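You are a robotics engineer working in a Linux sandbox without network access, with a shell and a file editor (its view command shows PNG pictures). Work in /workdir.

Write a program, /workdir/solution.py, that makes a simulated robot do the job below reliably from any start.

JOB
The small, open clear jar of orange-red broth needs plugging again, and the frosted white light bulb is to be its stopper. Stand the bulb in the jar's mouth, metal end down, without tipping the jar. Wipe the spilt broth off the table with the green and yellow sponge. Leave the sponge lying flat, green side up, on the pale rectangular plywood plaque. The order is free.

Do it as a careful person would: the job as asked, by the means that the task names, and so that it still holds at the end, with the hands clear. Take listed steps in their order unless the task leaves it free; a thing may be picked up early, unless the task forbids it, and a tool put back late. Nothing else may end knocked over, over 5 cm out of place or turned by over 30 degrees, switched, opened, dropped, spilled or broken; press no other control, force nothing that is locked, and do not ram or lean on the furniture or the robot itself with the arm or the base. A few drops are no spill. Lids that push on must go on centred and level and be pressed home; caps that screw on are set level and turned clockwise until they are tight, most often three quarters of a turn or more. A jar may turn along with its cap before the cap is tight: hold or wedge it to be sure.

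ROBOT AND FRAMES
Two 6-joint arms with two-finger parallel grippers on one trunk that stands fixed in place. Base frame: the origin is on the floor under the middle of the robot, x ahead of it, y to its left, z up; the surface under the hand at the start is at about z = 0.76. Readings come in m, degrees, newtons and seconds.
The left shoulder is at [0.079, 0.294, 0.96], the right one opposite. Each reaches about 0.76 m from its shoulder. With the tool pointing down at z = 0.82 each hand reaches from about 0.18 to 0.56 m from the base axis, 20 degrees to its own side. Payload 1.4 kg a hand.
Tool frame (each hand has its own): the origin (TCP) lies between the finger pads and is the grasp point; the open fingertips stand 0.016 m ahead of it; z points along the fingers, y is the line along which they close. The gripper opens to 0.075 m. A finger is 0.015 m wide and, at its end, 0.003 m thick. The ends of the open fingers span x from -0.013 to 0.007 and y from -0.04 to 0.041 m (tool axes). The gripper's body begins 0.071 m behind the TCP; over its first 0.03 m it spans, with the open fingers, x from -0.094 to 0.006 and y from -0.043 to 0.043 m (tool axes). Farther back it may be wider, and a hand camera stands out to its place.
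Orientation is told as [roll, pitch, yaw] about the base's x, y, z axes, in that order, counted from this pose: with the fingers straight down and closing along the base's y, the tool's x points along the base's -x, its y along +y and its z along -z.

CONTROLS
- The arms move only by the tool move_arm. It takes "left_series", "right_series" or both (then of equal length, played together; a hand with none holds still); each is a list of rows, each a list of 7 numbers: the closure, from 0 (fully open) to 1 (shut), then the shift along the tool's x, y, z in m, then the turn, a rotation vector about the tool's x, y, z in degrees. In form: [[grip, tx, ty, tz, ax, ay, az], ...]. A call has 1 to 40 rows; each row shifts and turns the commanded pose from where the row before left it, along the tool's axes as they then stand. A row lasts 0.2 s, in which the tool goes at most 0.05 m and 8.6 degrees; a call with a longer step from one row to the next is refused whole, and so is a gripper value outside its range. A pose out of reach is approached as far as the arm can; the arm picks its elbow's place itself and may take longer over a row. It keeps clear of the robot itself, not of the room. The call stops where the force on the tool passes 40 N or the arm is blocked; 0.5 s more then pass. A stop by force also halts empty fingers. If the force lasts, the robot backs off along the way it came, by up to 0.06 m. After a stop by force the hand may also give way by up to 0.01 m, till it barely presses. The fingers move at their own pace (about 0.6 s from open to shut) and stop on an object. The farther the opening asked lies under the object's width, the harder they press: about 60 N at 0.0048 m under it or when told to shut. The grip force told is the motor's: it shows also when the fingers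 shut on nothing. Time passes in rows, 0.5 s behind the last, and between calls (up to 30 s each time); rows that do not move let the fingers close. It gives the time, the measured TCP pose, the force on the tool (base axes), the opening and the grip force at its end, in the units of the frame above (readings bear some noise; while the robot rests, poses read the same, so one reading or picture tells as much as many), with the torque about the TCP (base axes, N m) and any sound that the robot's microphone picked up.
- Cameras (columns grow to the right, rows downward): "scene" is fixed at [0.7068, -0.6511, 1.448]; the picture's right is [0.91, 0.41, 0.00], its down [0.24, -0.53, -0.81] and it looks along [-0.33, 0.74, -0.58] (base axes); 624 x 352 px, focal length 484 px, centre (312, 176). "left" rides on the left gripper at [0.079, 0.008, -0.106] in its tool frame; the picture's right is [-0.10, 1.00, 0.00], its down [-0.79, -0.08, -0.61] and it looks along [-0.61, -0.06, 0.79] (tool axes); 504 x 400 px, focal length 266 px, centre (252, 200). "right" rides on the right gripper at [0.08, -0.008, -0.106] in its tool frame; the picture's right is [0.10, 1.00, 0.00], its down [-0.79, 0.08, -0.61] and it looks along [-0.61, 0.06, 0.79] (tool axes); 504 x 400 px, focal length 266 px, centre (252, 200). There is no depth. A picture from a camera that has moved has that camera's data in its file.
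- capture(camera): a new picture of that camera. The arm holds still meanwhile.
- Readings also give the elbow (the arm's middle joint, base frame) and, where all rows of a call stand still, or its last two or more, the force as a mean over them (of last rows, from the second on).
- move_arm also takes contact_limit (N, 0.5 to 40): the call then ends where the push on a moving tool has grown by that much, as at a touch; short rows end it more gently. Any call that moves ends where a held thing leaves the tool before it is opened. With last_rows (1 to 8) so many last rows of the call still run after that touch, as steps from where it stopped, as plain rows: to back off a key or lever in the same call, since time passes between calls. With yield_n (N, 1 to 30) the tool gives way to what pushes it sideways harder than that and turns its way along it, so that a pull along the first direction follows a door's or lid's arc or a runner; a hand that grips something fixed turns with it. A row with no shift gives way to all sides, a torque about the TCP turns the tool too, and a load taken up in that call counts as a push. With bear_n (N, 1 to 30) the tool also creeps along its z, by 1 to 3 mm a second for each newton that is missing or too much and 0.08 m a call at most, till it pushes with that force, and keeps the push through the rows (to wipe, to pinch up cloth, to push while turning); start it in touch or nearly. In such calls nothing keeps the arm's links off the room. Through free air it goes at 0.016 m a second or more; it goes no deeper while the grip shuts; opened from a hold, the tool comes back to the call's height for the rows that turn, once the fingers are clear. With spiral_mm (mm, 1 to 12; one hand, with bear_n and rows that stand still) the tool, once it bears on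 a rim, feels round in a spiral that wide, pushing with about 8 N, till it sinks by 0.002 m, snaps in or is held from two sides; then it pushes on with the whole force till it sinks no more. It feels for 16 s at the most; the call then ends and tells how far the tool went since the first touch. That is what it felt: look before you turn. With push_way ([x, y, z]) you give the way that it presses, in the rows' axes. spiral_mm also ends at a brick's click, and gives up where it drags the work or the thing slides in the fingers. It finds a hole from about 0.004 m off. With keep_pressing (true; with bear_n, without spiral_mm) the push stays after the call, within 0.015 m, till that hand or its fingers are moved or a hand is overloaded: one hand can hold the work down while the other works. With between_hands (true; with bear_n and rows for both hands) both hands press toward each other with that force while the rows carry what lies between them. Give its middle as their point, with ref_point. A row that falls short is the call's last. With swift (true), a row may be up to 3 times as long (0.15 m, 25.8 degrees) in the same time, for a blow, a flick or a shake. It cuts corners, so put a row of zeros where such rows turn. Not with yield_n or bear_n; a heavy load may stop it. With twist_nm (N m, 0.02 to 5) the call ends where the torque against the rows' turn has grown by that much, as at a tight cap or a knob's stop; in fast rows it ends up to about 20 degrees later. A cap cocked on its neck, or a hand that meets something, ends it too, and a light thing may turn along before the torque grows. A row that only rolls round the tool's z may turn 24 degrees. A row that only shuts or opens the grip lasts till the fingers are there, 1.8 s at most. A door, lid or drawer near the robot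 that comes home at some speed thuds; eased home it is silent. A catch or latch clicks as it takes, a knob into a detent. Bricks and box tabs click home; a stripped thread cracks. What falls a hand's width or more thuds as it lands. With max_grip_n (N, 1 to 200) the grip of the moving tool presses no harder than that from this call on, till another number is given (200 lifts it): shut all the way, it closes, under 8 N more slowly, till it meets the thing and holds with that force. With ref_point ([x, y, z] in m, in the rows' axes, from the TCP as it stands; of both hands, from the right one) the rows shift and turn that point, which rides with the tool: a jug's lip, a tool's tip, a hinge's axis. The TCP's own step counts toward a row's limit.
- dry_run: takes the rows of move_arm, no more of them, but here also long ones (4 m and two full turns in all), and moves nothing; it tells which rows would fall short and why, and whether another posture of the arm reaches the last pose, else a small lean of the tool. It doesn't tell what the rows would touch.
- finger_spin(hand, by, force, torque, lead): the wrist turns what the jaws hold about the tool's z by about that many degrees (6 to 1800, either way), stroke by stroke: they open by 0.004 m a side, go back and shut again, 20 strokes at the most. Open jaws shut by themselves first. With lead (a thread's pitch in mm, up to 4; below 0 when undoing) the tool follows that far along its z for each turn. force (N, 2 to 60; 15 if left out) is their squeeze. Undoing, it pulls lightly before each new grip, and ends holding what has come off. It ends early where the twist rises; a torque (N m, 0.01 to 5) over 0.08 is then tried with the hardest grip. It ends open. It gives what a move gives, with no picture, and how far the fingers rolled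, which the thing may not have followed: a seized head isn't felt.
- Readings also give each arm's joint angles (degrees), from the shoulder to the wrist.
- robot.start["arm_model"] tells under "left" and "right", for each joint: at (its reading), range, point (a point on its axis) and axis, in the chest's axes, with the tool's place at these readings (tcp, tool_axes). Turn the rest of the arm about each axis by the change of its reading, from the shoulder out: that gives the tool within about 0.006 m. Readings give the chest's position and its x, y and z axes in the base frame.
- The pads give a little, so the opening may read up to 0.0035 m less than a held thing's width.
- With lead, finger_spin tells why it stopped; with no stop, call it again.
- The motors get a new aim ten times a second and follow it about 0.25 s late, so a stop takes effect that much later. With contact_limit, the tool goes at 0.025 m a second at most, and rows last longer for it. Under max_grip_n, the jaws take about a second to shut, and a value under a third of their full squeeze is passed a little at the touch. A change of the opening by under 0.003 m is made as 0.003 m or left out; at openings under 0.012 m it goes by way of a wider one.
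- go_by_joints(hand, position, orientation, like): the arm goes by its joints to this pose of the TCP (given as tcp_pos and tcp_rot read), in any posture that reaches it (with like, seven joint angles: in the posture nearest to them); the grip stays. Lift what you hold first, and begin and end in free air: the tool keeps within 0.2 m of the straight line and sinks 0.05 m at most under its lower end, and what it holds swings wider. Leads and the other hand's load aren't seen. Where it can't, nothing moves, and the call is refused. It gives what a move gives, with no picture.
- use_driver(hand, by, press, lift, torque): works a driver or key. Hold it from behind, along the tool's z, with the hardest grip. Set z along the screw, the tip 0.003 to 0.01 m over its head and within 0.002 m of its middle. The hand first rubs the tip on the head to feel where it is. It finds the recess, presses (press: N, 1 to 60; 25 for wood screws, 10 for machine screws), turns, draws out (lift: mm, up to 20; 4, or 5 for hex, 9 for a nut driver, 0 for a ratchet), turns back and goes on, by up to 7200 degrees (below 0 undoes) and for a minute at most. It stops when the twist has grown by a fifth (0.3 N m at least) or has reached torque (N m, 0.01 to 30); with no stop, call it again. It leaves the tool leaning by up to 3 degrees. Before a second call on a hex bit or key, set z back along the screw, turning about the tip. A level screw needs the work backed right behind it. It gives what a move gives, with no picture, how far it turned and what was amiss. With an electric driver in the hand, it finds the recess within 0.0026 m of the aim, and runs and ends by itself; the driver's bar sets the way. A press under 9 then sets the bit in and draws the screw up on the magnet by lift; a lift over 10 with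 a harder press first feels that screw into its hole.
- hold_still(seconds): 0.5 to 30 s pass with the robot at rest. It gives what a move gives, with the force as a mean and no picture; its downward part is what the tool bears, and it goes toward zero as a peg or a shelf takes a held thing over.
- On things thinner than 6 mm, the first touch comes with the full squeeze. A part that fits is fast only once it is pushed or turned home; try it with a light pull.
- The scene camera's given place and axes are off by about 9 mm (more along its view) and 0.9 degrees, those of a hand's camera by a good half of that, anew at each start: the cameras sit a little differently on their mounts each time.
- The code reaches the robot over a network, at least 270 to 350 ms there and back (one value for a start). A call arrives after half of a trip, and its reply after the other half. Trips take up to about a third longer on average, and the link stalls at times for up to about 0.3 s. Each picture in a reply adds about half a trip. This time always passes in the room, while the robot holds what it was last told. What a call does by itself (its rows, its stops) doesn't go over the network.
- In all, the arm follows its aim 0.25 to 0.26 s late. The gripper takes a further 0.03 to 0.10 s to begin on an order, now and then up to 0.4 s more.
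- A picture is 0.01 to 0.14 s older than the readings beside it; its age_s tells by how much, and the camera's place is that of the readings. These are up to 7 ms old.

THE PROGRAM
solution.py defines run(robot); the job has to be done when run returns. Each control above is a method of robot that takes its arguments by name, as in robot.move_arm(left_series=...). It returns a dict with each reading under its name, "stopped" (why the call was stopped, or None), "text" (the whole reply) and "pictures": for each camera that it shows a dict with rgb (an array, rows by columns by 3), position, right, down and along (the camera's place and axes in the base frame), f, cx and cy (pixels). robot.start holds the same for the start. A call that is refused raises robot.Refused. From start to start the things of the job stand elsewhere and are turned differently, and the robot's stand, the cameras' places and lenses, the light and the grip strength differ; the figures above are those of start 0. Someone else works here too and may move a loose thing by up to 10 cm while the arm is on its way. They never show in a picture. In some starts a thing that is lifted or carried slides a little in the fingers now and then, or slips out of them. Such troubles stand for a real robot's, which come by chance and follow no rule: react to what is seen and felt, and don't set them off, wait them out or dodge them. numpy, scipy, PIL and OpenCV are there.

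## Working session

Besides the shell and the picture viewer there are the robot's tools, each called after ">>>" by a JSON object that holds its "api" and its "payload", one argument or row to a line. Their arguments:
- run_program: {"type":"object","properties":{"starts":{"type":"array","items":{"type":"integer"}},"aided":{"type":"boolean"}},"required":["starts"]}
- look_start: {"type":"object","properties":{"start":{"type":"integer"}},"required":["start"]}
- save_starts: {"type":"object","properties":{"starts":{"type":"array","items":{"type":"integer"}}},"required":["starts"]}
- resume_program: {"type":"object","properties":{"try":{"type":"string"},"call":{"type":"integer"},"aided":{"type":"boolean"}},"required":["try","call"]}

Start 0 reads:
time: 0.0
left_tcp_pos: [0.3417, 0.1983, 0.9561]
left_tcp_rot: [-0.5, -0.5, 0.0]
left_ft_force: [-0.1, -0.3, 0.4]
left_ft_torque: [0.0, -0.03, 0.02]
left_gripper_width: 0.0749
left_finger_force: 0.1
left_joint angles: [17.2, 14.7, 0.0, 93.3, 71.4, 89.7, 17.1]
left_elbow: [0.143, 0.274, 1.2151]
right_tcp_pos: [0.2744, -0.4457, 0.9544]
right_tcp_rot: [-0.5, 0.5, -0.2]
right_ft_force: [0.0, -0.2, -0.3]
right_ft_torque: [-0.02, 0.02, 0.0]
right_gripper_width: 0.0749
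right_finger_force: 0.1
right_joint angles: [-29.1, 5.8, 0.0, 104.4, 70.0, 90.7, -28.8]
right_elbow: [0.1009, -0.3231, 1.2229]
chest position: [0.0001, 0.0002, 0.9599]
chest axes: [[1.0, -0.0002, 0.0], [0.0002, 1.0, 0.0], [0.0, 0.0, 1.0]]
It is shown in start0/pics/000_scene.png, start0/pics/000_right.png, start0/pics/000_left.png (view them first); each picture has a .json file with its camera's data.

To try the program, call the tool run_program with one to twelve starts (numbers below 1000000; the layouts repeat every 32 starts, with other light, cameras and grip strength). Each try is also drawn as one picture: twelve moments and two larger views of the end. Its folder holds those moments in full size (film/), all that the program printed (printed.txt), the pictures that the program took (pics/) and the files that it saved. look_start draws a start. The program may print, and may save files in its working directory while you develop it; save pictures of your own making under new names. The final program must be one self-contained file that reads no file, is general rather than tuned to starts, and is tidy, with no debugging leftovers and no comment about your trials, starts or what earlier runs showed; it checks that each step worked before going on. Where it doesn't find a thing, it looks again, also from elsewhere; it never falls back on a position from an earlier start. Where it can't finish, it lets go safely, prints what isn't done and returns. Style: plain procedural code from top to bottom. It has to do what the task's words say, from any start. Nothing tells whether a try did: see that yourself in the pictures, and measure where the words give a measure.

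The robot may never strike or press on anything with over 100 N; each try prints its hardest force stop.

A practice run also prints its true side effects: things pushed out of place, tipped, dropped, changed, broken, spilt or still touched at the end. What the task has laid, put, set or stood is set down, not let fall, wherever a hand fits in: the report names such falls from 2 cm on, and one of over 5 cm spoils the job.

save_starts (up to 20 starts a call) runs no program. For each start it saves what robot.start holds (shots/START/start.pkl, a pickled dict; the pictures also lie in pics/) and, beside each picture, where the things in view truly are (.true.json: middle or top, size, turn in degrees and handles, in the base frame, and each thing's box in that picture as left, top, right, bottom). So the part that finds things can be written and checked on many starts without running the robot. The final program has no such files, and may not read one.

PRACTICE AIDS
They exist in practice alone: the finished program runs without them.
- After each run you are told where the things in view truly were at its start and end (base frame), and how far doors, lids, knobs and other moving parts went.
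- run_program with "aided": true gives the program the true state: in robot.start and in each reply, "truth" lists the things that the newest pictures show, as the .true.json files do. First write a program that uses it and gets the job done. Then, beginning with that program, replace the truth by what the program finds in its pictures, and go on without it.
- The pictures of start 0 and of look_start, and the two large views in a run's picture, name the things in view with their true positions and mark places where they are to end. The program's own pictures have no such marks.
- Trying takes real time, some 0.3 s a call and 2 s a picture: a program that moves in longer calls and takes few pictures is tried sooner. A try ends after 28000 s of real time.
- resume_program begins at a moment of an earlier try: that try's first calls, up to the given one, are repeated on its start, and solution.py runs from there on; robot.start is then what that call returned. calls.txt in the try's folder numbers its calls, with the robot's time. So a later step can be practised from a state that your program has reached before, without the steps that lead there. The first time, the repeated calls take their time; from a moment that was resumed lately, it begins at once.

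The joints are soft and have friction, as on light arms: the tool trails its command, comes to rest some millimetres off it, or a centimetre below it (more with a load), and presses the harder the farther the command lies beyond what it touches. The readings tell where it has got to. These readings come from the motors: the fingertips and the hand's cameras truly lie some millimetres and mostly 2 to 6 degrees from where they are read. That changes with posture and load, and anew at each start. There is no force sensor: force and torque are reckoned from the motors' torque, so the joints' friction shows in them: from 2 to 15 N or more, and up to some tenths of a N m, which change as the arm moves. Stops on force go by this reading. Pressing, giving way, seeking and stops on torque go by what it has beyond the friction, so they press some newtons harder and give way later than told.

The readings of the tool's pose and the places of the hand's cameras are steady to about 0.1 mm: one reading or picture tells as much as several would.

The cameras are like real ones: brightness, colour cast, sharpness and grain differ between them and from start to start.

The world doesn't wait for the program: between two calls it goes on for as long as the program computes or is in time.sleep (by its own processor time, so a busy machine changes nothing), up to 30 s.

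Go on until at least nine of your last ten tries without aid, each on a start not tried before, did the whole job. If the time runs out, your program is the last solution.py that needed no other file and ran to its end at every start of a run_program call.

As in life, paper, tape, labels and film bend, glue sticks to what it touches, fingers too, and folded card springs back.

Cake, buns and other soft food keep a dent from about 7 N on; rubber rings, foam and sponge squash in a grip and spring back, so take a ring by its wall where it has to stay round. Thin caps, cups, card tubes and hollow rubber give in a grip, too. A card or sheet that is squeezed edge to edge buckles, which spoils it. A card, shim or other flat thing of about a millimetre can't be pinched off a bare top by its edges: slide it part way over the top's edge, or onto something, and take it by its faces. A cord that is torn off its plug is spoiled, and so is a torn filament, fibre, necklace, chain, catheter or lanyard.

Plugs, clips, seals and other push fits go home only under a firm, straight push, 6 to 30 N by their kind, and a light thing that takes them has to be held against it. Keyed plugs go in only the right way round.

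```bash
cd /workdir; ls -laR . | head -50; for f in start0/pics/*.json; do echo $f; cat $f; echo; done; nproc; free -g; python3 -V
```

```text
.:
total 16
drwxr-xr-x  4 agent agent 4096 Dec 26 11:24 .
drwxr-xr-x 22 root  root  4096 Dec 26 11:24 ..
drwxr-xr-x  2 agent agent 4096 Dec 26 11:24 pics
drwxr-xr-x  3 agent agent 4096 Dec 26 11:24 start0

./pics:
total 8
drwxr-xr-x 2 agent agent 4096 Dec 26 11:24 .
drwxr-xr-x 4 agent agent 4096 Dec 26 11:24 ..

./start0:
total 12
drwxr-xr-x 3 agent agent 4096 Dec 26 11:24 .
drwxr-xr-x 4 agent agent 4096 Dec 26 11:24 ..
drwxr-xr-x 2 agent agent 4096 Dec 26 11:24 pics

./start0/pics:
total 772
drwxr-xr-x 2 agent agent   4096 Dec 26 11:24 .
drwxr-xr-x 3 agent agent   4096 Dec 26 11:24 ..
-rw-r--r-- 1 agent agent    199 Jan  1  1970 000_left.json
-rw-r--r-- 1 agent agent 226403 Jan  1  1970 000_left.png
-rw-r--r-- 1 agent agent    197 Jan  1  1970 000_right.json
-rw-r--r-- 1 agent agent 222536 Jan  1  1970 000_right.png
-rw-r--r-- 1 agent agent    196 Jan  1  1970 000_scene.json
-rw-r--r-- 1 agent agent 312405 Jan  1  1970 000_scene.png
start0/pics/000_left.json
{"position": [0.2621, 0.2071, 1.0615], "right": [0.0988, 0.9951, -0.007], "down": [0.7819, -0.0731, 0.6191], "along": [0.6155, -0.0667, -0.7854], "f": 266.4, "cx": 252.0, "cy": 200.0, "age_s": 0.049}
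start0/pics/000_right.json
{"position": [0.1956, -0.4523, 1.0617], "right": [-0.093, 0.9956, -0.0078], "down": [0.7927, 0.0788, 0.6046], "along": [0.6025, 0.05, -0.7966], "f": 266.4, "cx": 252.0, "cy": 200.0, "age_s": 0.047}
start0/pics/000_scene.json
{"position": [0.7068, -0.6511, 1.448], "right": [0.9128, 0.4083, 0.0], "down": [0.2369, -0.5295, -0.8146], "along": [-0.3326, 0.7435, -0.5801], "f": 483.6, "cx": 312.0, "cy": 176.0, "age_s": 0.12}
2
               total        used        free      shared  buff/cache   available
Mem:               3           0           3           0           0           3
Swap:              0           0           0
Python 3.13.15
```

View /workdir/start0/pics/000_scene.png

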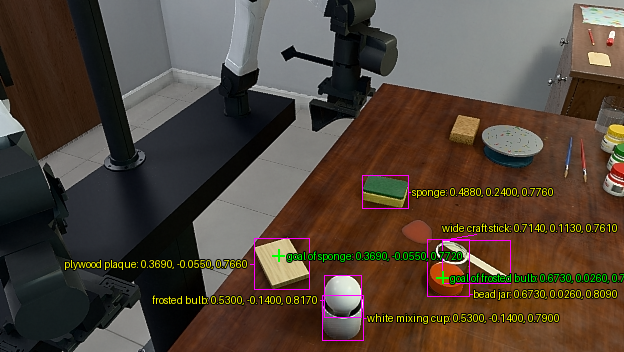

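View /workdir/start0/pics/000_left.png

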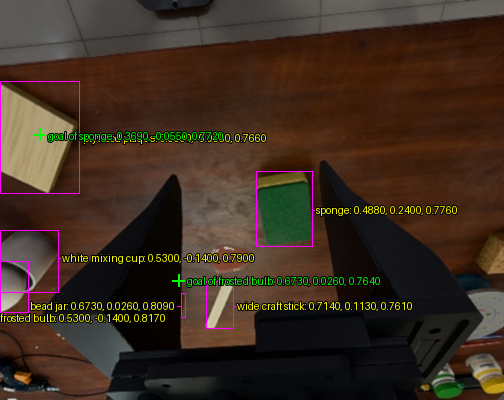

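View /workdir/start0/pics/000_right.png

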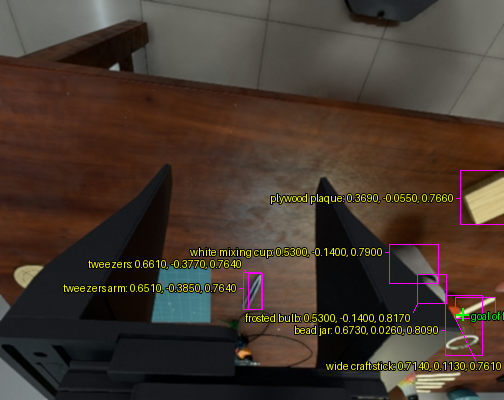

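>>> {"api": "save_starts", "payload": {
  "starts": [0,1,2,3,4,5,6,7,8,9,10,11,12,13,14,15,16,17,18,19]
}}

```text
shots/0: start.pkl, pics/000_scene.true.json, pics/000_right.true.json, pics/000_left.true.json
shots/1: start.pkl, pics/000_scene.true.json, pics/000_right.true.json, pics/000_left.true.json
shots/2: start.pkl, pics/000_scene.true.json, pics/000_right.true.json, pics/000_left.true.json
shots/3: start.pkl, pics/000_scene.true.json, pics/000_right.true.json, pics/000_left.true.json
shots/4: start.pkl, pics/000_scene.true.json, pics/000_right.true.json, pics/000_left.true.json
shots/5: start.pkl, pics/000_scene.true.json, pics/000_right.true.json, pics/000_left.true.json
shots/6: start.pkl, pics/000_scene.true.json, pics/000_right.true.json, pics/000_left.true.json
shots/7: start.pkl, pics/000_scene.true.json, pics/000_right.true.json, pics/000_left.true.json
shots/8: start.pkl, pics/000_scene.true.json, pics/000_right.true.json, pics/000_left.true.json
shots/9: start.pkl, pics/000_scene.true.json, pics/000_right.true.json, pics/000_left.true.json
shots/10: start.pkl, pics/000_scene.true.json, pics/000_right.true.json, pics/000_left.true.json
shots/11: start.pkl, pics/000_scene.true.json, pics/000_right.true.json, pics/000_left.true.json
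shots/12: start.pkl, pics/000_scene.true.json, pics/000_right.true.json, pics/000_left.true.json
shots/13: start.pkl, pics/000_scene.true.json, pics/000_right.true.json, pics/000_left.true.json
shots/14: start.pkl, pics/000_scene.true.json, pics/000_right.true.json, pics/000_left.true.json
shots/15: start.pkl, pics/000_scene.true.json, pics/000_right.true.json, pics/000_left.true.json
shots/16: start.pkl, pics/000_scene.true.json, pics/000_right.true.json, pics/000_left.true.json
shots/17: start.pkl, pics/000_scene.true.json, pics/000_right.true.json, pics/000_left.true.json
shots/18: start.pkl, pics/000_scene.true.json, pics/000_right.true.json, pics/000_left.true.json
shots/19: start.pkl, pics/000_scene.true.json, pics/000_right.true.json, pics/000_left.true.json
```

```bash
cd /workdir; ls shots/0 shots/0/pics; cat shots/0/pics/000_scene.true.json; echo; python3 -c "
import pickle
s=pickle.load(open('shots/0/start.pkl','rb'))
for k,v in s.items():
    if k=='pictures':
        for c,p in v.items(): print(c,{a:(b if a!='rgb' else b.shape) for a,b in p.items()})
    else: print(k,':',v)
"; pip list 2>/dev/null
```

```text
shots/0:
pics
start.pkl

shots/0/pics:
000_left.json
000_left.png
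000_left.true.json
000_right.json
000_right.png
000_right.true.json
000_scene.json
000_scene.png
000_scene.true.json
{"time_s": 0.0, "things": [{"name": "frosted bulb", "centre": [0.53, -0.14, 0.817], "size": [0.06, 0.06, 0.106], "yaw": -90.0, "tilt": 0, "foot_top_z": [0.764, 0.87], "box": [324, 275, 361, 317]}, {"name": "bead jar", "top": [0.673, 0.026, 0.764], "size": [0.045, 0.045], "yaw": 81.0}, {"name": "sponge", "centre": [0.488, 0.24, 0.776], "corners": [[0.535, 0.214, 0.763], [0.53, 0.274, 0.777], [0.441, 0.266, 0.789], [0.446, 0.206, 0.763]], "top_z": 0.792, "box": [362, 175, 408, 208]}, {"name": "plywood plaque", "top": [0.369, -0.055, 0.772], "size": [0.06, 0.06], "yaw": 50.0}, {"name": "plywood plaque", "centre": [0.369, -0.055, 0.766], "size": [0.11, 0.075, 0.012], "yaw": 138.0, "tilt": 0, "foot_top_z": [0.76, 0.772], "box": [254, 238, 309, 289]}, {"name": "bead jar", "centre": [0.673, 0.026, 0.809], "size": [0.066, 0.066, 0.098], "yaw": 81.0, "tilt": 0, "foot_top_z": [0.76, 0.858], "box": [427, 239, 469, 296]}, {"name": "tweezers arm", "centre": [0.651, -0.385, 0.764], "moves": "turns", "axis": [0.0, 0.0, 1.0], "pivot": [0.601, -0.375, 0.764], "now": -0.0, "shut_open": [0.0, 4.0]}, {"name": "tweezers", "centre": [0.661, -0.377, 0.764], "size": [0.011, 0.124, 0.008], "yaw": -90.0, "tilt": 0, "foot_top_z": [0.76, 0.768]}, {"name": "white mixing cup", "centre": [0.53, -0.14, 0.79], "size": [0.068, 0.066, 0.06], "yaw": -90.0, "tilt": 0, "foot_top_z": [0.76, 0.82], "box": [322, 295, 363, 340]}, {"name": "wide craft stick", "centre": [0.714, 0.113, 0.761], "size": [0.15, 0.018, 0.002], "yaw": -23.0, "tilt": 0, "foot_top_z": [0.76, 0.762], "box": [442, 240, 510, 283]}]}
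stopped : None
text : time: 0.0
left_tcp_pos: [0.3417, 0.1983, 0.9561]
left_tcp_rot: [-0.5, -0.5, 0.0]
left_ft_force: [-0.1, -0.3, 0.4]
left_ft_torque: [0.0, -0.03, 0.02]
left_gripper_width: 0.0749
left_finger_force: 0.1
left_joint angles: [17.2, 14.7, 0.0, 93.3, 71.4, 89.7, 17.1]
left_elbow: [0.143, 0.274, 1.2151]
right_tcp_pos: [0.2744, -0.4457, 0.9544]
right_tcp_rot: [-0.5, 0.5, -0.2]
right_ft_force: [0.0, -0.2, -0.3]
right_ft_torque: [-0.02, 0.02, 0.0]
right_gripper_width: 0.0749
right_finger_force: 0.1
right_joint angles: [-29.1, 5.8, 0.0, 104.4, 70.0, 90.7, -28.8]
right_elbow: [0.1009, -0.3231, 1.2229]
chest position: [0.0001, 0.0002, 0.9599]
chest axes: [[1.0, -0.0002, 0.0], [0.0002, 1.0, 0.0], [0.0, 0.0, 1.0]]
time : 0.0
left_tcp_pos : [0.3417, 0.1983, 0.9561]
left_tcp_rot : [-0.5, -0.5, 0.0]
left_ft_force : [-0.1, -0.3, 0.4]
left_ft_torque : [0.0, -0.03, 0.02]
left_gripper_width : 0.0749
left_finger_force : 0.1
left_joint angles : [17.2, 14.7, 0.0, 93.3, 71.4, 89.7, 17.1]
left_elbow : [0.143, 0.274, 1.2151]
right_tcp_pos : [0.2744, -0.4457, 0.9544]
right_tcp_rot : [-0.5, 0.5, -0.2]
right_ft_force : [0.0, -0.2, -0.3]
right_ft_torque : [-0.02, 0.02, 0.0]
right_gripper_width : 0.0749
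right_finger_force : 0.1
right_joint angles : [-29.1, 5.8, 0.0, 104.4, 70.0, 90.7, -28.8]
right_elbow : [0.1009, -0.3231, 1.2229]
chest position : [0.0001, 0.0002, 0.9599]
chest axes : [[1.0, -0.0002, 0.0], [0.0002, 1.0, 0.0], [0.0, 0.0, 1.0]]
scene {'position': array([ 0.7068, -0.6511,  1.448 ]), 'right': array([0.9128, 0.4083, 0.    ]), 'down': array([ 0.2369, -0.5295, -0.8146]), 'along': array([-0.3326,  0.7435, -0.5801]), 'f': 483.6, 'cx': 312.0, 'cy': 176.0, 'age_s': 0.12, 'rgb': (352, 624, 3)}
right {'position': array([ 0.1956, -0.4523,  1.0617]), 'right': array([-0.093 ,  0.9956, -0.0078]), 'down': array([0.7927, 0.0788, 0.6046]), 'along': array([ 0.6025,  0.05  , -0.7966]), 'f': 266.4, 'cx': 252.0, 'cy': 200.0, 'age_s': 0.047, 'rgb': (400, 504, 3)}
left {'position': array([0.2621, 0.2071, 1.0615]), 'right': array([ 0.0988,  0.9951, -0.007 ]), 'down': array([ 0.7819, -0.0731,  0.6191]), 'along': array([ 0.6155, -0.0667, -0.7854]), 'f': 266.4, 'cx': 252.0, 'cy': 200.0, 'age_s': 0.049, 'rgb': (400, 504, 3)}
arm_model : {'left': {'at': [17.17, 14.71, 0.0, 93.27, 71.42, 89.69, 17.13], 'range': [[-148.0, 173.0], [-88.0, 118.0], [0.0, 0.0], [2.0, 175.0], [-88.0, 88.0], [2.0, 178.0], [-118.0, 118.0]], 'point': [[0.06, 0.3, -0.0409], [0.0791, 0.2941, 0.0], [0.0791, 0.2941, 0.0], [0.1431, 0.2743, 0.2553], [0.3835, 0.2, 0.2368], [0.422, 0.1882, 0.1632], [0.3845, 0.1995, 0.1275]], 'axis': [[0.0, 0.0, -1.0], [0.2952, 0.9554, 0.0], [0.0, 0.0, 0.0], [0.2952, 0.9554, 0.0], [0.2952, 0.9554, 0.0], [0.9554, -0.2952, 0.0105], [-0.0085, 0.0083, 0.9999]], 'slides': [False, False, False, False, False, False, False], 'tcp': [0.3417, 0.1985, -0.0039], 'tool_axes': [[-1.0, 0.0006, -0.0085], [0.0007, 1.0, -0.0083], [0.0085, -0.0083, -0.9999]]}, 'right': {'at': [-29.07, 5.79, 0.0, 104.39, 70.0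, 90.68, -28.84], 'range': [[-148.0, 173.0], [-88.0, 118.0], [0.0, 0.0], [2.0, 175.0], [-88.0, 88.0], [2.0, 178.0], [-118.0, 118.0]], 'point': [[0.06, -0.3, -0.0409], [0.0775, -0.3097, 0.0], [0.0775, -0.3097, 0.0], [0.1008, -0.3226, 0.2627], [0.3199, -0.4444, 0.2345], [0.3542, -0.4635, 0.1603], [0.3193, -0.4447, 0.1252]], 'axis': [[0.0, 0.0, 1.0], [0.4859, 0.874, 0.0], [0.0, 0.0, 0.0], [0.4859, 0.874, 0.0], [0.4859, 0.874, 0.0], [-0.874, 0.4859, 0.0031], [-0.0084, -0.0089, -0.9999]], 'slides': [False, False, False, False, False, False, False], 'tcp': [0.2742, -0.4456, -0.0055], 'tool_axes': [[-1.0, 0.004, 0.0084], [0.0039, 1.0, -0.0089], [-0.0084, -0.0089, -0.9999]]}}
```

>>> {"api": "save_starts", "payload": {
  "starts": [20,21,22,23,24,25,26,27,28,29,30,31,32,33,34,35,36,37,38,39]
}}

```text
shots/20: start.pkl, pics/000_scene.true.json, pics/000_right.true.json, pics/000_left.true.json
shots/21: start.pkl, pics/000_scene.true.json, pics/000_right.true.json, pics/000_left.true.json
shots/22: start.pkl, pics/000_scene.true.json, pics/000_right.true.json, pics/000_left.true.json
shots/23: start.pkl, pics/000_scene.true.json, pics/000_right.true.json, pics/000_left.true.json
shots/24: start.pkl, pics/000_scene.true.json, pics/000_right.true.json, pics/000_left.true.json
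shots/25: start.pkl, pics/000_scene.true.json, pics/000_right.true.json, pics/000_left.true.json
shots/26: start.pkl, pics/000_scene.true.json, pics/000_right.true.json, pics/000_left.true.json
shots/27: start.pkl, pics/000_scene.true.json, pics/000_right.true.json, pics/000_left.true.json
shots/28: start.pkl, pics/000_scene.true.json, pics/000_right.true.json, pics/000_left.true.json
shots/29: start.pkl, pics/000_scene.true.json, pics/000_right.true.json, pics/000_left.true.json
shots/30: start.pkl, pics/000_scene.true.json, pics/000_right.true.json, pics/000_left.true.json
shots/31: start.pkl, pics/000_scene.true.json, pics/000_right.true.json, pics/000_left.true.json
shots/32: start.pkl, pics/000_scene.true.json, pics/000_right.true.json, pics/000_left.true.json
shots/33: start.pkl, pics/000_scene.true.json, pics/000_right.true.json, pics/000_left.true.json
shots/34: start.pkl, pics/000_scene.true.json, pics/000_right.true.json, pics/000_left.true.json
shots/35: start.pkl, pics/000_scene.true.json, pics/000_right.true.json, pics/000_left.true.json
shots/36: start.pkl, pics/000_scene.true.json, pics/000_right.true.json, pics/000_left.true.json
shots/37: start.pkl, pics/000_scene.true.json, pics/000_right.true.json, pics/000_left.true.json
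shots/38: start.pkl, pics/000_scene.true.json, pics/000_right.true.json, pics/000_left.true.json
shots/39: start.pkl, pics/000_scene.true.json, pics/000_right.true.json, pics/000_left.true.json
```

```bash
cd /workdir; mkdir -p dev; cat > dev/mont.py <<'E'
import pickle,sys,numpy as np,cv2
def mont(ims,cols):
    h,w=ims[0].shape[:2]
    while len(ims)%cols: ims.append(np.zeros_like(ims[0]))
    return np.vstack([np.hstack(ims[i:i+cols]) for i in range(0,len(ims),cols)])
if __name__=='__main__':
    cam=sys.argv[1]; out=sys.argv[2]; ims=[]
    for s in sys.argv[3:]:
        im=pickle.load(open(f'shots/{s}/start.pkl','rb'))['pictures'][cam]['rgb'][:,:,::-1].copy()
        cv2.putText(im,s,(5,20),0,0.7,(0,255,255),2); ims.append(im)
    cv2.imwrite(out,mont(ims,3))
E
python3 dev/mont.py scene dev/m0.png 0 1 2 3 4 5 6 7 8 9 10 11; python3 -c "import cv2,scipy,numpy;print(cv2.__version__,scipy.__version__,numpy.__version__)"; python3 -c "import torch" ; python3 -c "import sklearn"; python3 -c "import matplotlib"; which gcc g++
```

```text
4.12.0 1.16.1 2.3.5Traceback (most recent call last):
  File "<string>", line 1, in <module>
    import torch
ModuleNotFoundError: No module named 'torch'
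Traceback (most recent call last):
  File "<string>", line 1, in <module>
    import sklearn
ModuleNotFoundError: No module named 'sklearn'
Traceback (most recent call last):
  File "<string>", line 1, in <module>
    import matplotlib
ModuleNotFoundError: No module named 'matplotlib'
which: no gcc in (/usr/local/sbin:/usr/local/bin:/usr/sbin:/usr/bin:/sbin:/bin)
which: no g++ in (/usr/local/sbin:/usr/local/bin:/usr/sbin:/usr/bin:/sbin:/bin)
```

View /workdir/dev/m0.png

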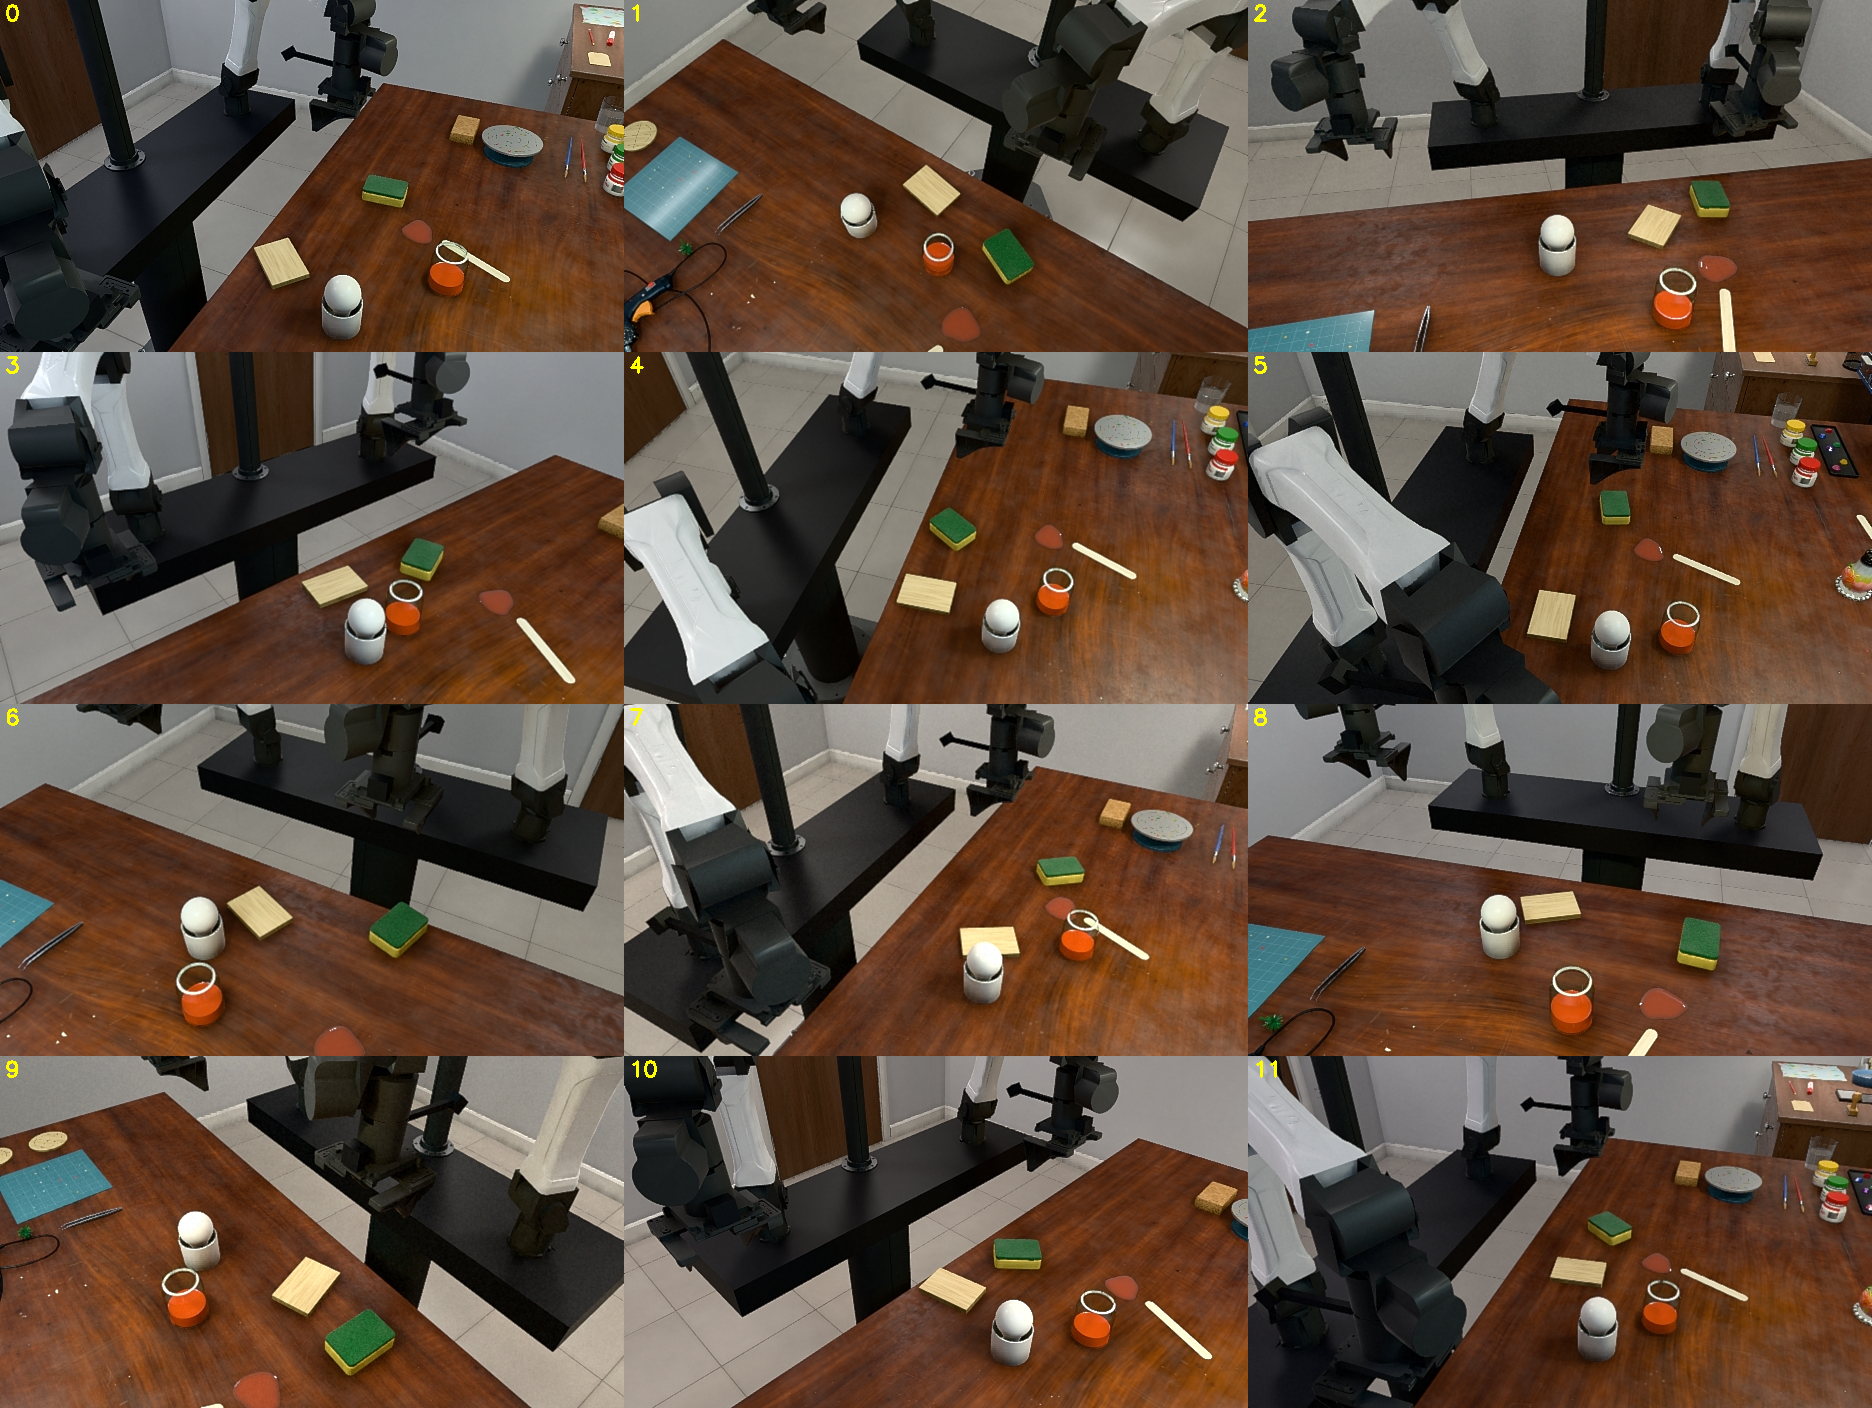

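```bash
cd /workdir; python3 dev/mont.py scene dev/m1.png 12 13 14 15 16 17 18 19 20 21 22 23; python3 dev/mont.py scene dev/m2.png 24 25 26 27 28 29 30 31 32 33 34 35; cat > dev/tab.py <<'E'
import json,pickle,numpy as np
for s in range(40):
    T={}
    for c in ['scene','left','right']:
        for t in json.load(open(f'shots/{s}/pics/000_{c}.true.json'))['things']:
            if 'centre' in t: T[t['name']]=t
    st=pickle.load(open(f'shots/{s}/start.pkl','rb'))
    o=f'{s:2d} '
    for n in ['frosted bulb','bead jar','sponge','plywood plaque','wide craft stick']:
        t=T.get(n)
        if not t: o+=' none |';continue
        y=t.get('yaw')
        if y is None:
            c=np.array(t['corners']); d=c[0]-c[3]; d2=c[0]-c[1]
            if np.linalg.norm(d2)>np.linalg.norm(d): d=d2
            y=np.degrees(np.arctan2(d[1],d[0]))
        o+=f"{t['centre'][0]:.3f} {t['centre'][1]:6.3f} {t['centre'][2]:.3f} {y:4.0f} | "
    print(o, st['left_tcp_pos'],st['right_tcp_pos'], st['chest position'])
E
python3 dev/tab.py
```

```text
 0 0.530 -0.140 0.817  -90 | 0.673  0.026 0.809   81 | 0.488  0.240 0.776    5 | 0.369 -0.055 0.766  138 | 0.714  0.113 0.761  -23 |  [0.3417, 0.1983, 0.9561] [0.2744, -0.4457, 0.9544] [0.0001, 0.0002, 0.9599]
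 1 0.530 -0.140 0.817  -90 | 0.508  0.045 0.809  108 | 0.425  0.160 0.776   63 | 0.378 -0.059 0.766   79 |  none | [0.2993, 0.1453, 1.024] [0.2737, -0.4511, 0.9851] [-0.0001, 0.0001, 0.9601]
 2 0.480 -0.190 0.817  -90 | 0.633 -0.023 0.809  176 | 0.354  0.171 0.776  -11 | 0.412  0.027 0.766  -40 | 0.664  0.063 0.761  -23 |  [0.3524, 0.179, 0.9535] [0.3338, -0.5143, 0.9565] [0.0, 0.0002, 0.9602]
 3 0.480 -0.090 0.817  -90 | 0.474  0.007 0.809   82 | 0.374  0.167 0.776  -66 | 0.322 -0.029 0.766   82 |  none | [0.2884, 0.1689, 1.0111] [0.2786, -0.4387, 0.9544] [-0.0, 0.0, 0.9599]
 4 0.530 -0.140 0.817  -90 | 0.618 -0.032 0.809   85 | 0.372  0.101 0.776  -32 | 0.366 -0.082 0.766 -177 | 0.714  0.113 0.761  -23 |  [0.3715, 0.1912, 0.9561] [0.3253, -0.5234, 0.955] [-0.0001, -0.0, 0.9601]
 5 0.430 -0.140 0.817  -90 | 0.550 -0.088 0.809 -119 | 0.400  0.270 0.776  -79 | 0.312 -0.074 0.766  -90 | 0.614  0.113 0.761  -23 |  [0.3566, 0.1702, 0.9554] [0.27, -0.4508, 0.991] [0.0, 0.0001, 0.9599]
 6 0.530 -0.140 0.817  -90 | 0.635 -0.064 0.809 -154 | 0.344  0.150 0.776  -16 | 0.420 -0.099 0.766   68 |  none | [0.3165, 0.1093, 0.9909] [0.2636, -0.4656, 0.9997] [-0.0002, -0.0001, 0.96]
 7 0.480 -0.090 0.817  -90 | 0.602  0.089 0.809   -6 | 0.500  0.315 0.776   37 | 0.444  0.024 0.766 -149 | 0.664  0.163 0.761  -23 |  [0.3226, 0.2276, 0.9551] [0.2898, -0.4173, 0.9527] [0.0001, -0.0001, 0.9599]
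 8 0.480 -0.140 0.817  -90 | 0.603  0.017 0.809  -29 | 0.397  0.206 0.776   -5 | 0.353 -0.083 0.766  115 | 0.664  0.113 0.761  -23 |  [0.3068, 0.1351, 0.977] [0.2722, -0.451, 0.9796] [-0.0, 0.0001, 0.96]
 9 0.480 -0.090 0.817  -90 | 0.557  0.011 0.809 -161 | 0.372  0.234 0.776   -1 | 0.364  0.086 0.766 -160 | 0.664  0.163 0.761  -23 |  [0.2822, 0.175, 0.9878] [0.2877, -0.4217, 0.9522] [0.0001, -0.0002, 0.9601]
10 0.530 -0.140 0.817  -90 | 0.609 -0.012 0.809  -27 | 0.386  0.072 0.776   42 | 0.357 -0.098 0.766 -170 | 0.714  0.113 0.761  -23 |  [0.355, 0.1704, 0.9559] [0.2596, -0.4643, 1.0187] [0.0001, -0.0001, 0.9601]
11 0.480 -0.090 0.817  -90 | 0.575  0.008 0.809  -86 | 0.409  0.286 0.776  -37 | 0.386  0.108 0.766 -173 | 0.664  0.163 0.761  -23 |  [0.3126, 0.2432, 0.9551] [0.2897, -0.4154, 0.9524] [0.0001, 0.0, 0.9599]
12 0.480 -0.190 0.817  -90 | 0.480 -0.064 0.809   65 | 0.360  0.191 0.776   31 | 0.358 -0.177 0.766  140 | 0.664  0.063 0.761  -23 |  [0.3166, 0.1048, 0.9561] [0.2533, -0.4762, 1.0006] [-0.0001, 0.0001, 0.9601]
13 0.430 -0.140 0.817  -90 | 0.473 -0.045 0.809  -44 | 0.285  0.200 0.776  -35 | 0.309  0.008 0.766   52 | 0.614  0.113 0.761  -23 |  [0.2939, 0.1575, 0.9928] [0.275, -0.4437, 1.0066] [-0.0, 0.0, 0.9599]
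14 0.480 -0.190 0.817  -90 | 0.606 -0.081 0.809  -90 | 0.477  0.225 0.776  -63 | 0.289 -0.046 0.766 -139 | 0.664  0.063 0.761  -23 |  [0.3458, 0.1906, 0.9557] [0.3264, -0.5223, 0.9564] [-0.0001, -0.0, 0.96]
15 0.480 -0.190 0.817  -90 | 0.552 -0.070 0.809    9 | 0.357  0.178 0.776   -6 | 0.375 -0.014 0.766 -179 | 0.664  0.063 0.761  -23 |  [0.3066, 0.1351, 0.9555] [0.2632, -0.4673, 0.9539] [-0.0, 0.0, 0.9599]
16 0.430 -0.140 0.817  -90 | 0.420 -0.003 0.809  -16 | 0.280  0.228 0.776  -61 | 0.283 -0.010 0.766    0 | 0.614  0.113 0.761  -23 |  [0.3255, 0.2233, 0.9561] [0.2819, -0.4401, 0.9539] [-0.0, 0.0, 0.96]
17 0.480 -0.140 0.817  -90 | 0.638 -0.043 0.809  -69 | 0.365  0.076 0.776  -16 | 0.305 -0.059 0.766  172 | 0.663  0.113 0.761  -23 |  [0.3028, 0.1411, 0.9765] [0.2636, -0.4639, 0.9543] [-0.0001, 0.0001, 0.96]
18 0.430 -0.140 0.817  -90 | 0.579  0.032 0.809  -85 | 0.378  0.279 0.776  -37 | 0.268 -0.133 0.766  179 | 0.613  0.113 0.761  -23 |  [0.288, 0.1692, 1.0131] [0.2751, -0.4439, 0.9804] [-0.0001, 0.0001, 0.9599]
19 0.530 -0.090 0.817  -90 | 0.612  0.032 0.809  -55 | 0.402  0.308 0.776  -45 | 0.398 -0.020 0.766   -4 |  none | [0.2838, 0.1751, 0.9967] [0.2885, -0.4286, 0.9535] [-0.0, -0.0, 0.96]
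20 0.480 -0.090 0.817  -90 | 0.604 -0.013 0.809  -41 | 0.316  0.146 0.776    8 | 0.291 -0.015 0.766 -124 | 0.663  0.163 0.761  -23 |  [0.3006, 0.1448, 0.9965] [0.278, -0.4423, 0.9529] [0.0001, -0.0001, 0.96]
21 0.430 -0.190 0.817  -90 | 0.332 -0.049 0.809  177 | 0.325  0.136 0.776  -29 | 0.294 -0.163 0.766   29 | 0.614  0.063 0.761  -23 |  [0.3113, 0.1173, 1.0008] [0.3307, -0.2151, 0.9557] [0.0001, -0.0, 0.96]
22 0.530 -0.090 0.817  -90 | 0.432  0.021 0.809  145 | 0.480  0.171 0.776  -89 | 0.353  0.150 0.766 -142 | 0.713  0.163 0.761  -23 |  [0.3336, 0.2093, 0.9914] [0.2901, -0.4227, 0.9537] [-0.0002, -0.0001, 0.96]
23 0.480 -0.140 0.817  -90 | 0.592 -0.091 0.809  111 | 0.382  0.094 0.776   27 | 0.348 -0.163 0.766 -127 | 0.663  0.113 0.761  -23 |  [0.302, 0.1368, 0.9571] [0.3678, -0.2297, 0.9552] [0.0, -0.0001, 0.9601]
24 0.430 -0.140 0.817  -90 | 0.552 -0.010 0.809  -69 | 0.329  0.228 0.776  -58 | 0.308  0.029 0.766 -149 | 0.614  0.113 0.761  -23 |  [0.345, 0.1904, 0.9561] [0.2799, -0.4378, 0.9542] [-0.0002, 0.0001, 0.9599]
25 0.480 -0.090 0.817  -90 | 0.577 -0.023 0.809   51 | 0.369  0.155 0.776   63 | 0.303 -0.036 0.766  143 | 0.664  0.163 0.761  -23 |  [0.3054, 0.1335, 0.957] [0.2764, -0.4452, 0.9531] [0.0001, -0.0, 0.9601]
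26 0.480 -0.190 0.817  -90 | 0.481 -0.089 0.809 -171 | 0.429  0.038 0.776  -12 | 0.318 -0.127 0.766  -13 | 0.664  0.063 0.761  -23 |  [0.3194, 0.096, 0.9562] [0.2418, -0.4865, 1.0143] [0.0001, -0.0001, 0.9599]
27 0.430 -0.140 0.817  -90 | 0.582 -0.008 0.809  -92 | 0.318  0.232 0.776   27 | 0.270 -0.046 0.766 -104 | 0.614  0.113 0.761  -23 |  [0.3024, 0.1437, 1.0191] [0.275, -0.4439, 0.954] [0.0001, 0.0001, 0.9601]
28 0.480 -0.190 0.817  -90 | 0.537 -0.099 0.809 -112 | 0.316  0.100 0.776   -4 | 0.380 -0.043 0.766  -10 | 0.664  0.063 0.761  -23 |  [0.3197, 0.1037, 0.956] [0.2533, -0.4749, 0.9966] [-0.0, -0.0002, 0.9601]
29 0.480 -0.090 0.817  -90 | 0.565 -0.016 0.809   82 | 0.398  0.269 0.776  -82 | 0.337  0.072 0.766  -20 | 0.664  0.163 0.761  -23 |  [0.2858, 0.1711, 1.001] [0.2894, -0.4239, 1.0101] [-0.0, 0.0, 0.96]
30 0.480 -0.140 0.817  -90 | 0.566 -0.062 0.809  168 | 0.420  0.262 0.776    6 | 0.365 -0.146 0.766 -149 | 0.664  0.113 0.761  -23 |  [0.3024, 0.1437, 0.9801] [0.3321, -0.5161, 0.9569] [-0.0001, -0.0002, 0.96]
31 0.530 -0.190 0.817  -90 |  none |0.449  0.132 0.776  -39 | 0.423 -0.197 0.766    4 |  none | [0.2677, 0.0572, 0.9559] [0.3029, -0.5517, 0.9566] [-0.0001, 0.0, 0.9602]
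32 0.530 -0.140 0.817  -90 | 0.673  0.026 0.809   81 | 0.488  0.240 0.776    5 | 0.369 -0.055 0.766  138 |  none | [0.3057, 0.1336, 0.9843] [0.2743, -0.4445, 0.9799] [-0.0, 0.0001, 0.9602]
33 0.530 -0.140 0.817  -90 | 0.508  0.045 0.809  108 | 0.425  0.160 0.776   64 | 0.378 -0.059 0.766   79 |  none | [0.2518, 0.1077, 1.0236] [0.2728, -0.4505, 0.9533] [-0.0002, 0.0, 0.9598]
34 0.480 -0.190 0.817  -90 | 0.633 -0.023 0.809  176 | 0.354  0.171 0.776  -11 | 0.412  0.027 0.766  -40 | 0.664  0.063 0.761  -23 |  [0.3127, 0.1408, 1.0196] [0.2689, -0.4566, 0.9541] [0.0001, -0.0001, 0.96]
35 0.480 -0.090 0.817  -90 | 0.474  0.007 0.809   82 | 0.374  0.167 0.776  -66 | 0.322 -0.029 0.766   82 | 0.663  0.163 0.761  -23 |  [0.3516, 0.1772, 0.9555] [0.2808, -0.4393, 0.954] [-0.0002, -0.0001, 0.96]
36 0.530 -0.140 0.817  -90 | 0.618 -0.032 0.809   85 | 0.372  0.101 0.776  -32 | 0.366 -0.082 0.766 -177 | 0.713  0.113 0.761  -23 |  [0.35, 0.1797, 0.9563] [0.326, -0.5243, 0.9555] [-0.0001, 0.0, 0.9601]
37 0.430 -0.140 0.817  -90 | 0.550 -0.088 0.809 -119 | 0.400  0.270 0.776  -79 | 0.312 -0.074 0.766  -90 | 0.613  0.113 0.761  -23 |  [0.3126, 0.1189, 0.9558] [0.2722, -0.454, 0.9738] [-0.0001, 0.0001, 0.9599]
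38 0.530 -0.140 0.817  -90 | 0.635 -0.064 0.809 -154 | 0.344  0.150 0.776  -16 | 0.420 -0.099 0.766   68 | 0.713  0.113 0.761  -23 |  [0.3169, 0.1026, 0.9563] [0.2624, -0.4625, 0.987] [0.0002, 0.0001, 0.96]
39 0.480 -0.090 0.817  -90 | 0.602  0.089 0.809   -6 | 0.500  0.315 0.776   37 | 0.444  0.024 0.766 -149 | 0.664  0.163 0.761  -23 |  [0.3323, 0.2127, 0.9552] [0.2924, -0.4185, 1.0] [0.0001, 0.0, 0.9599]
```

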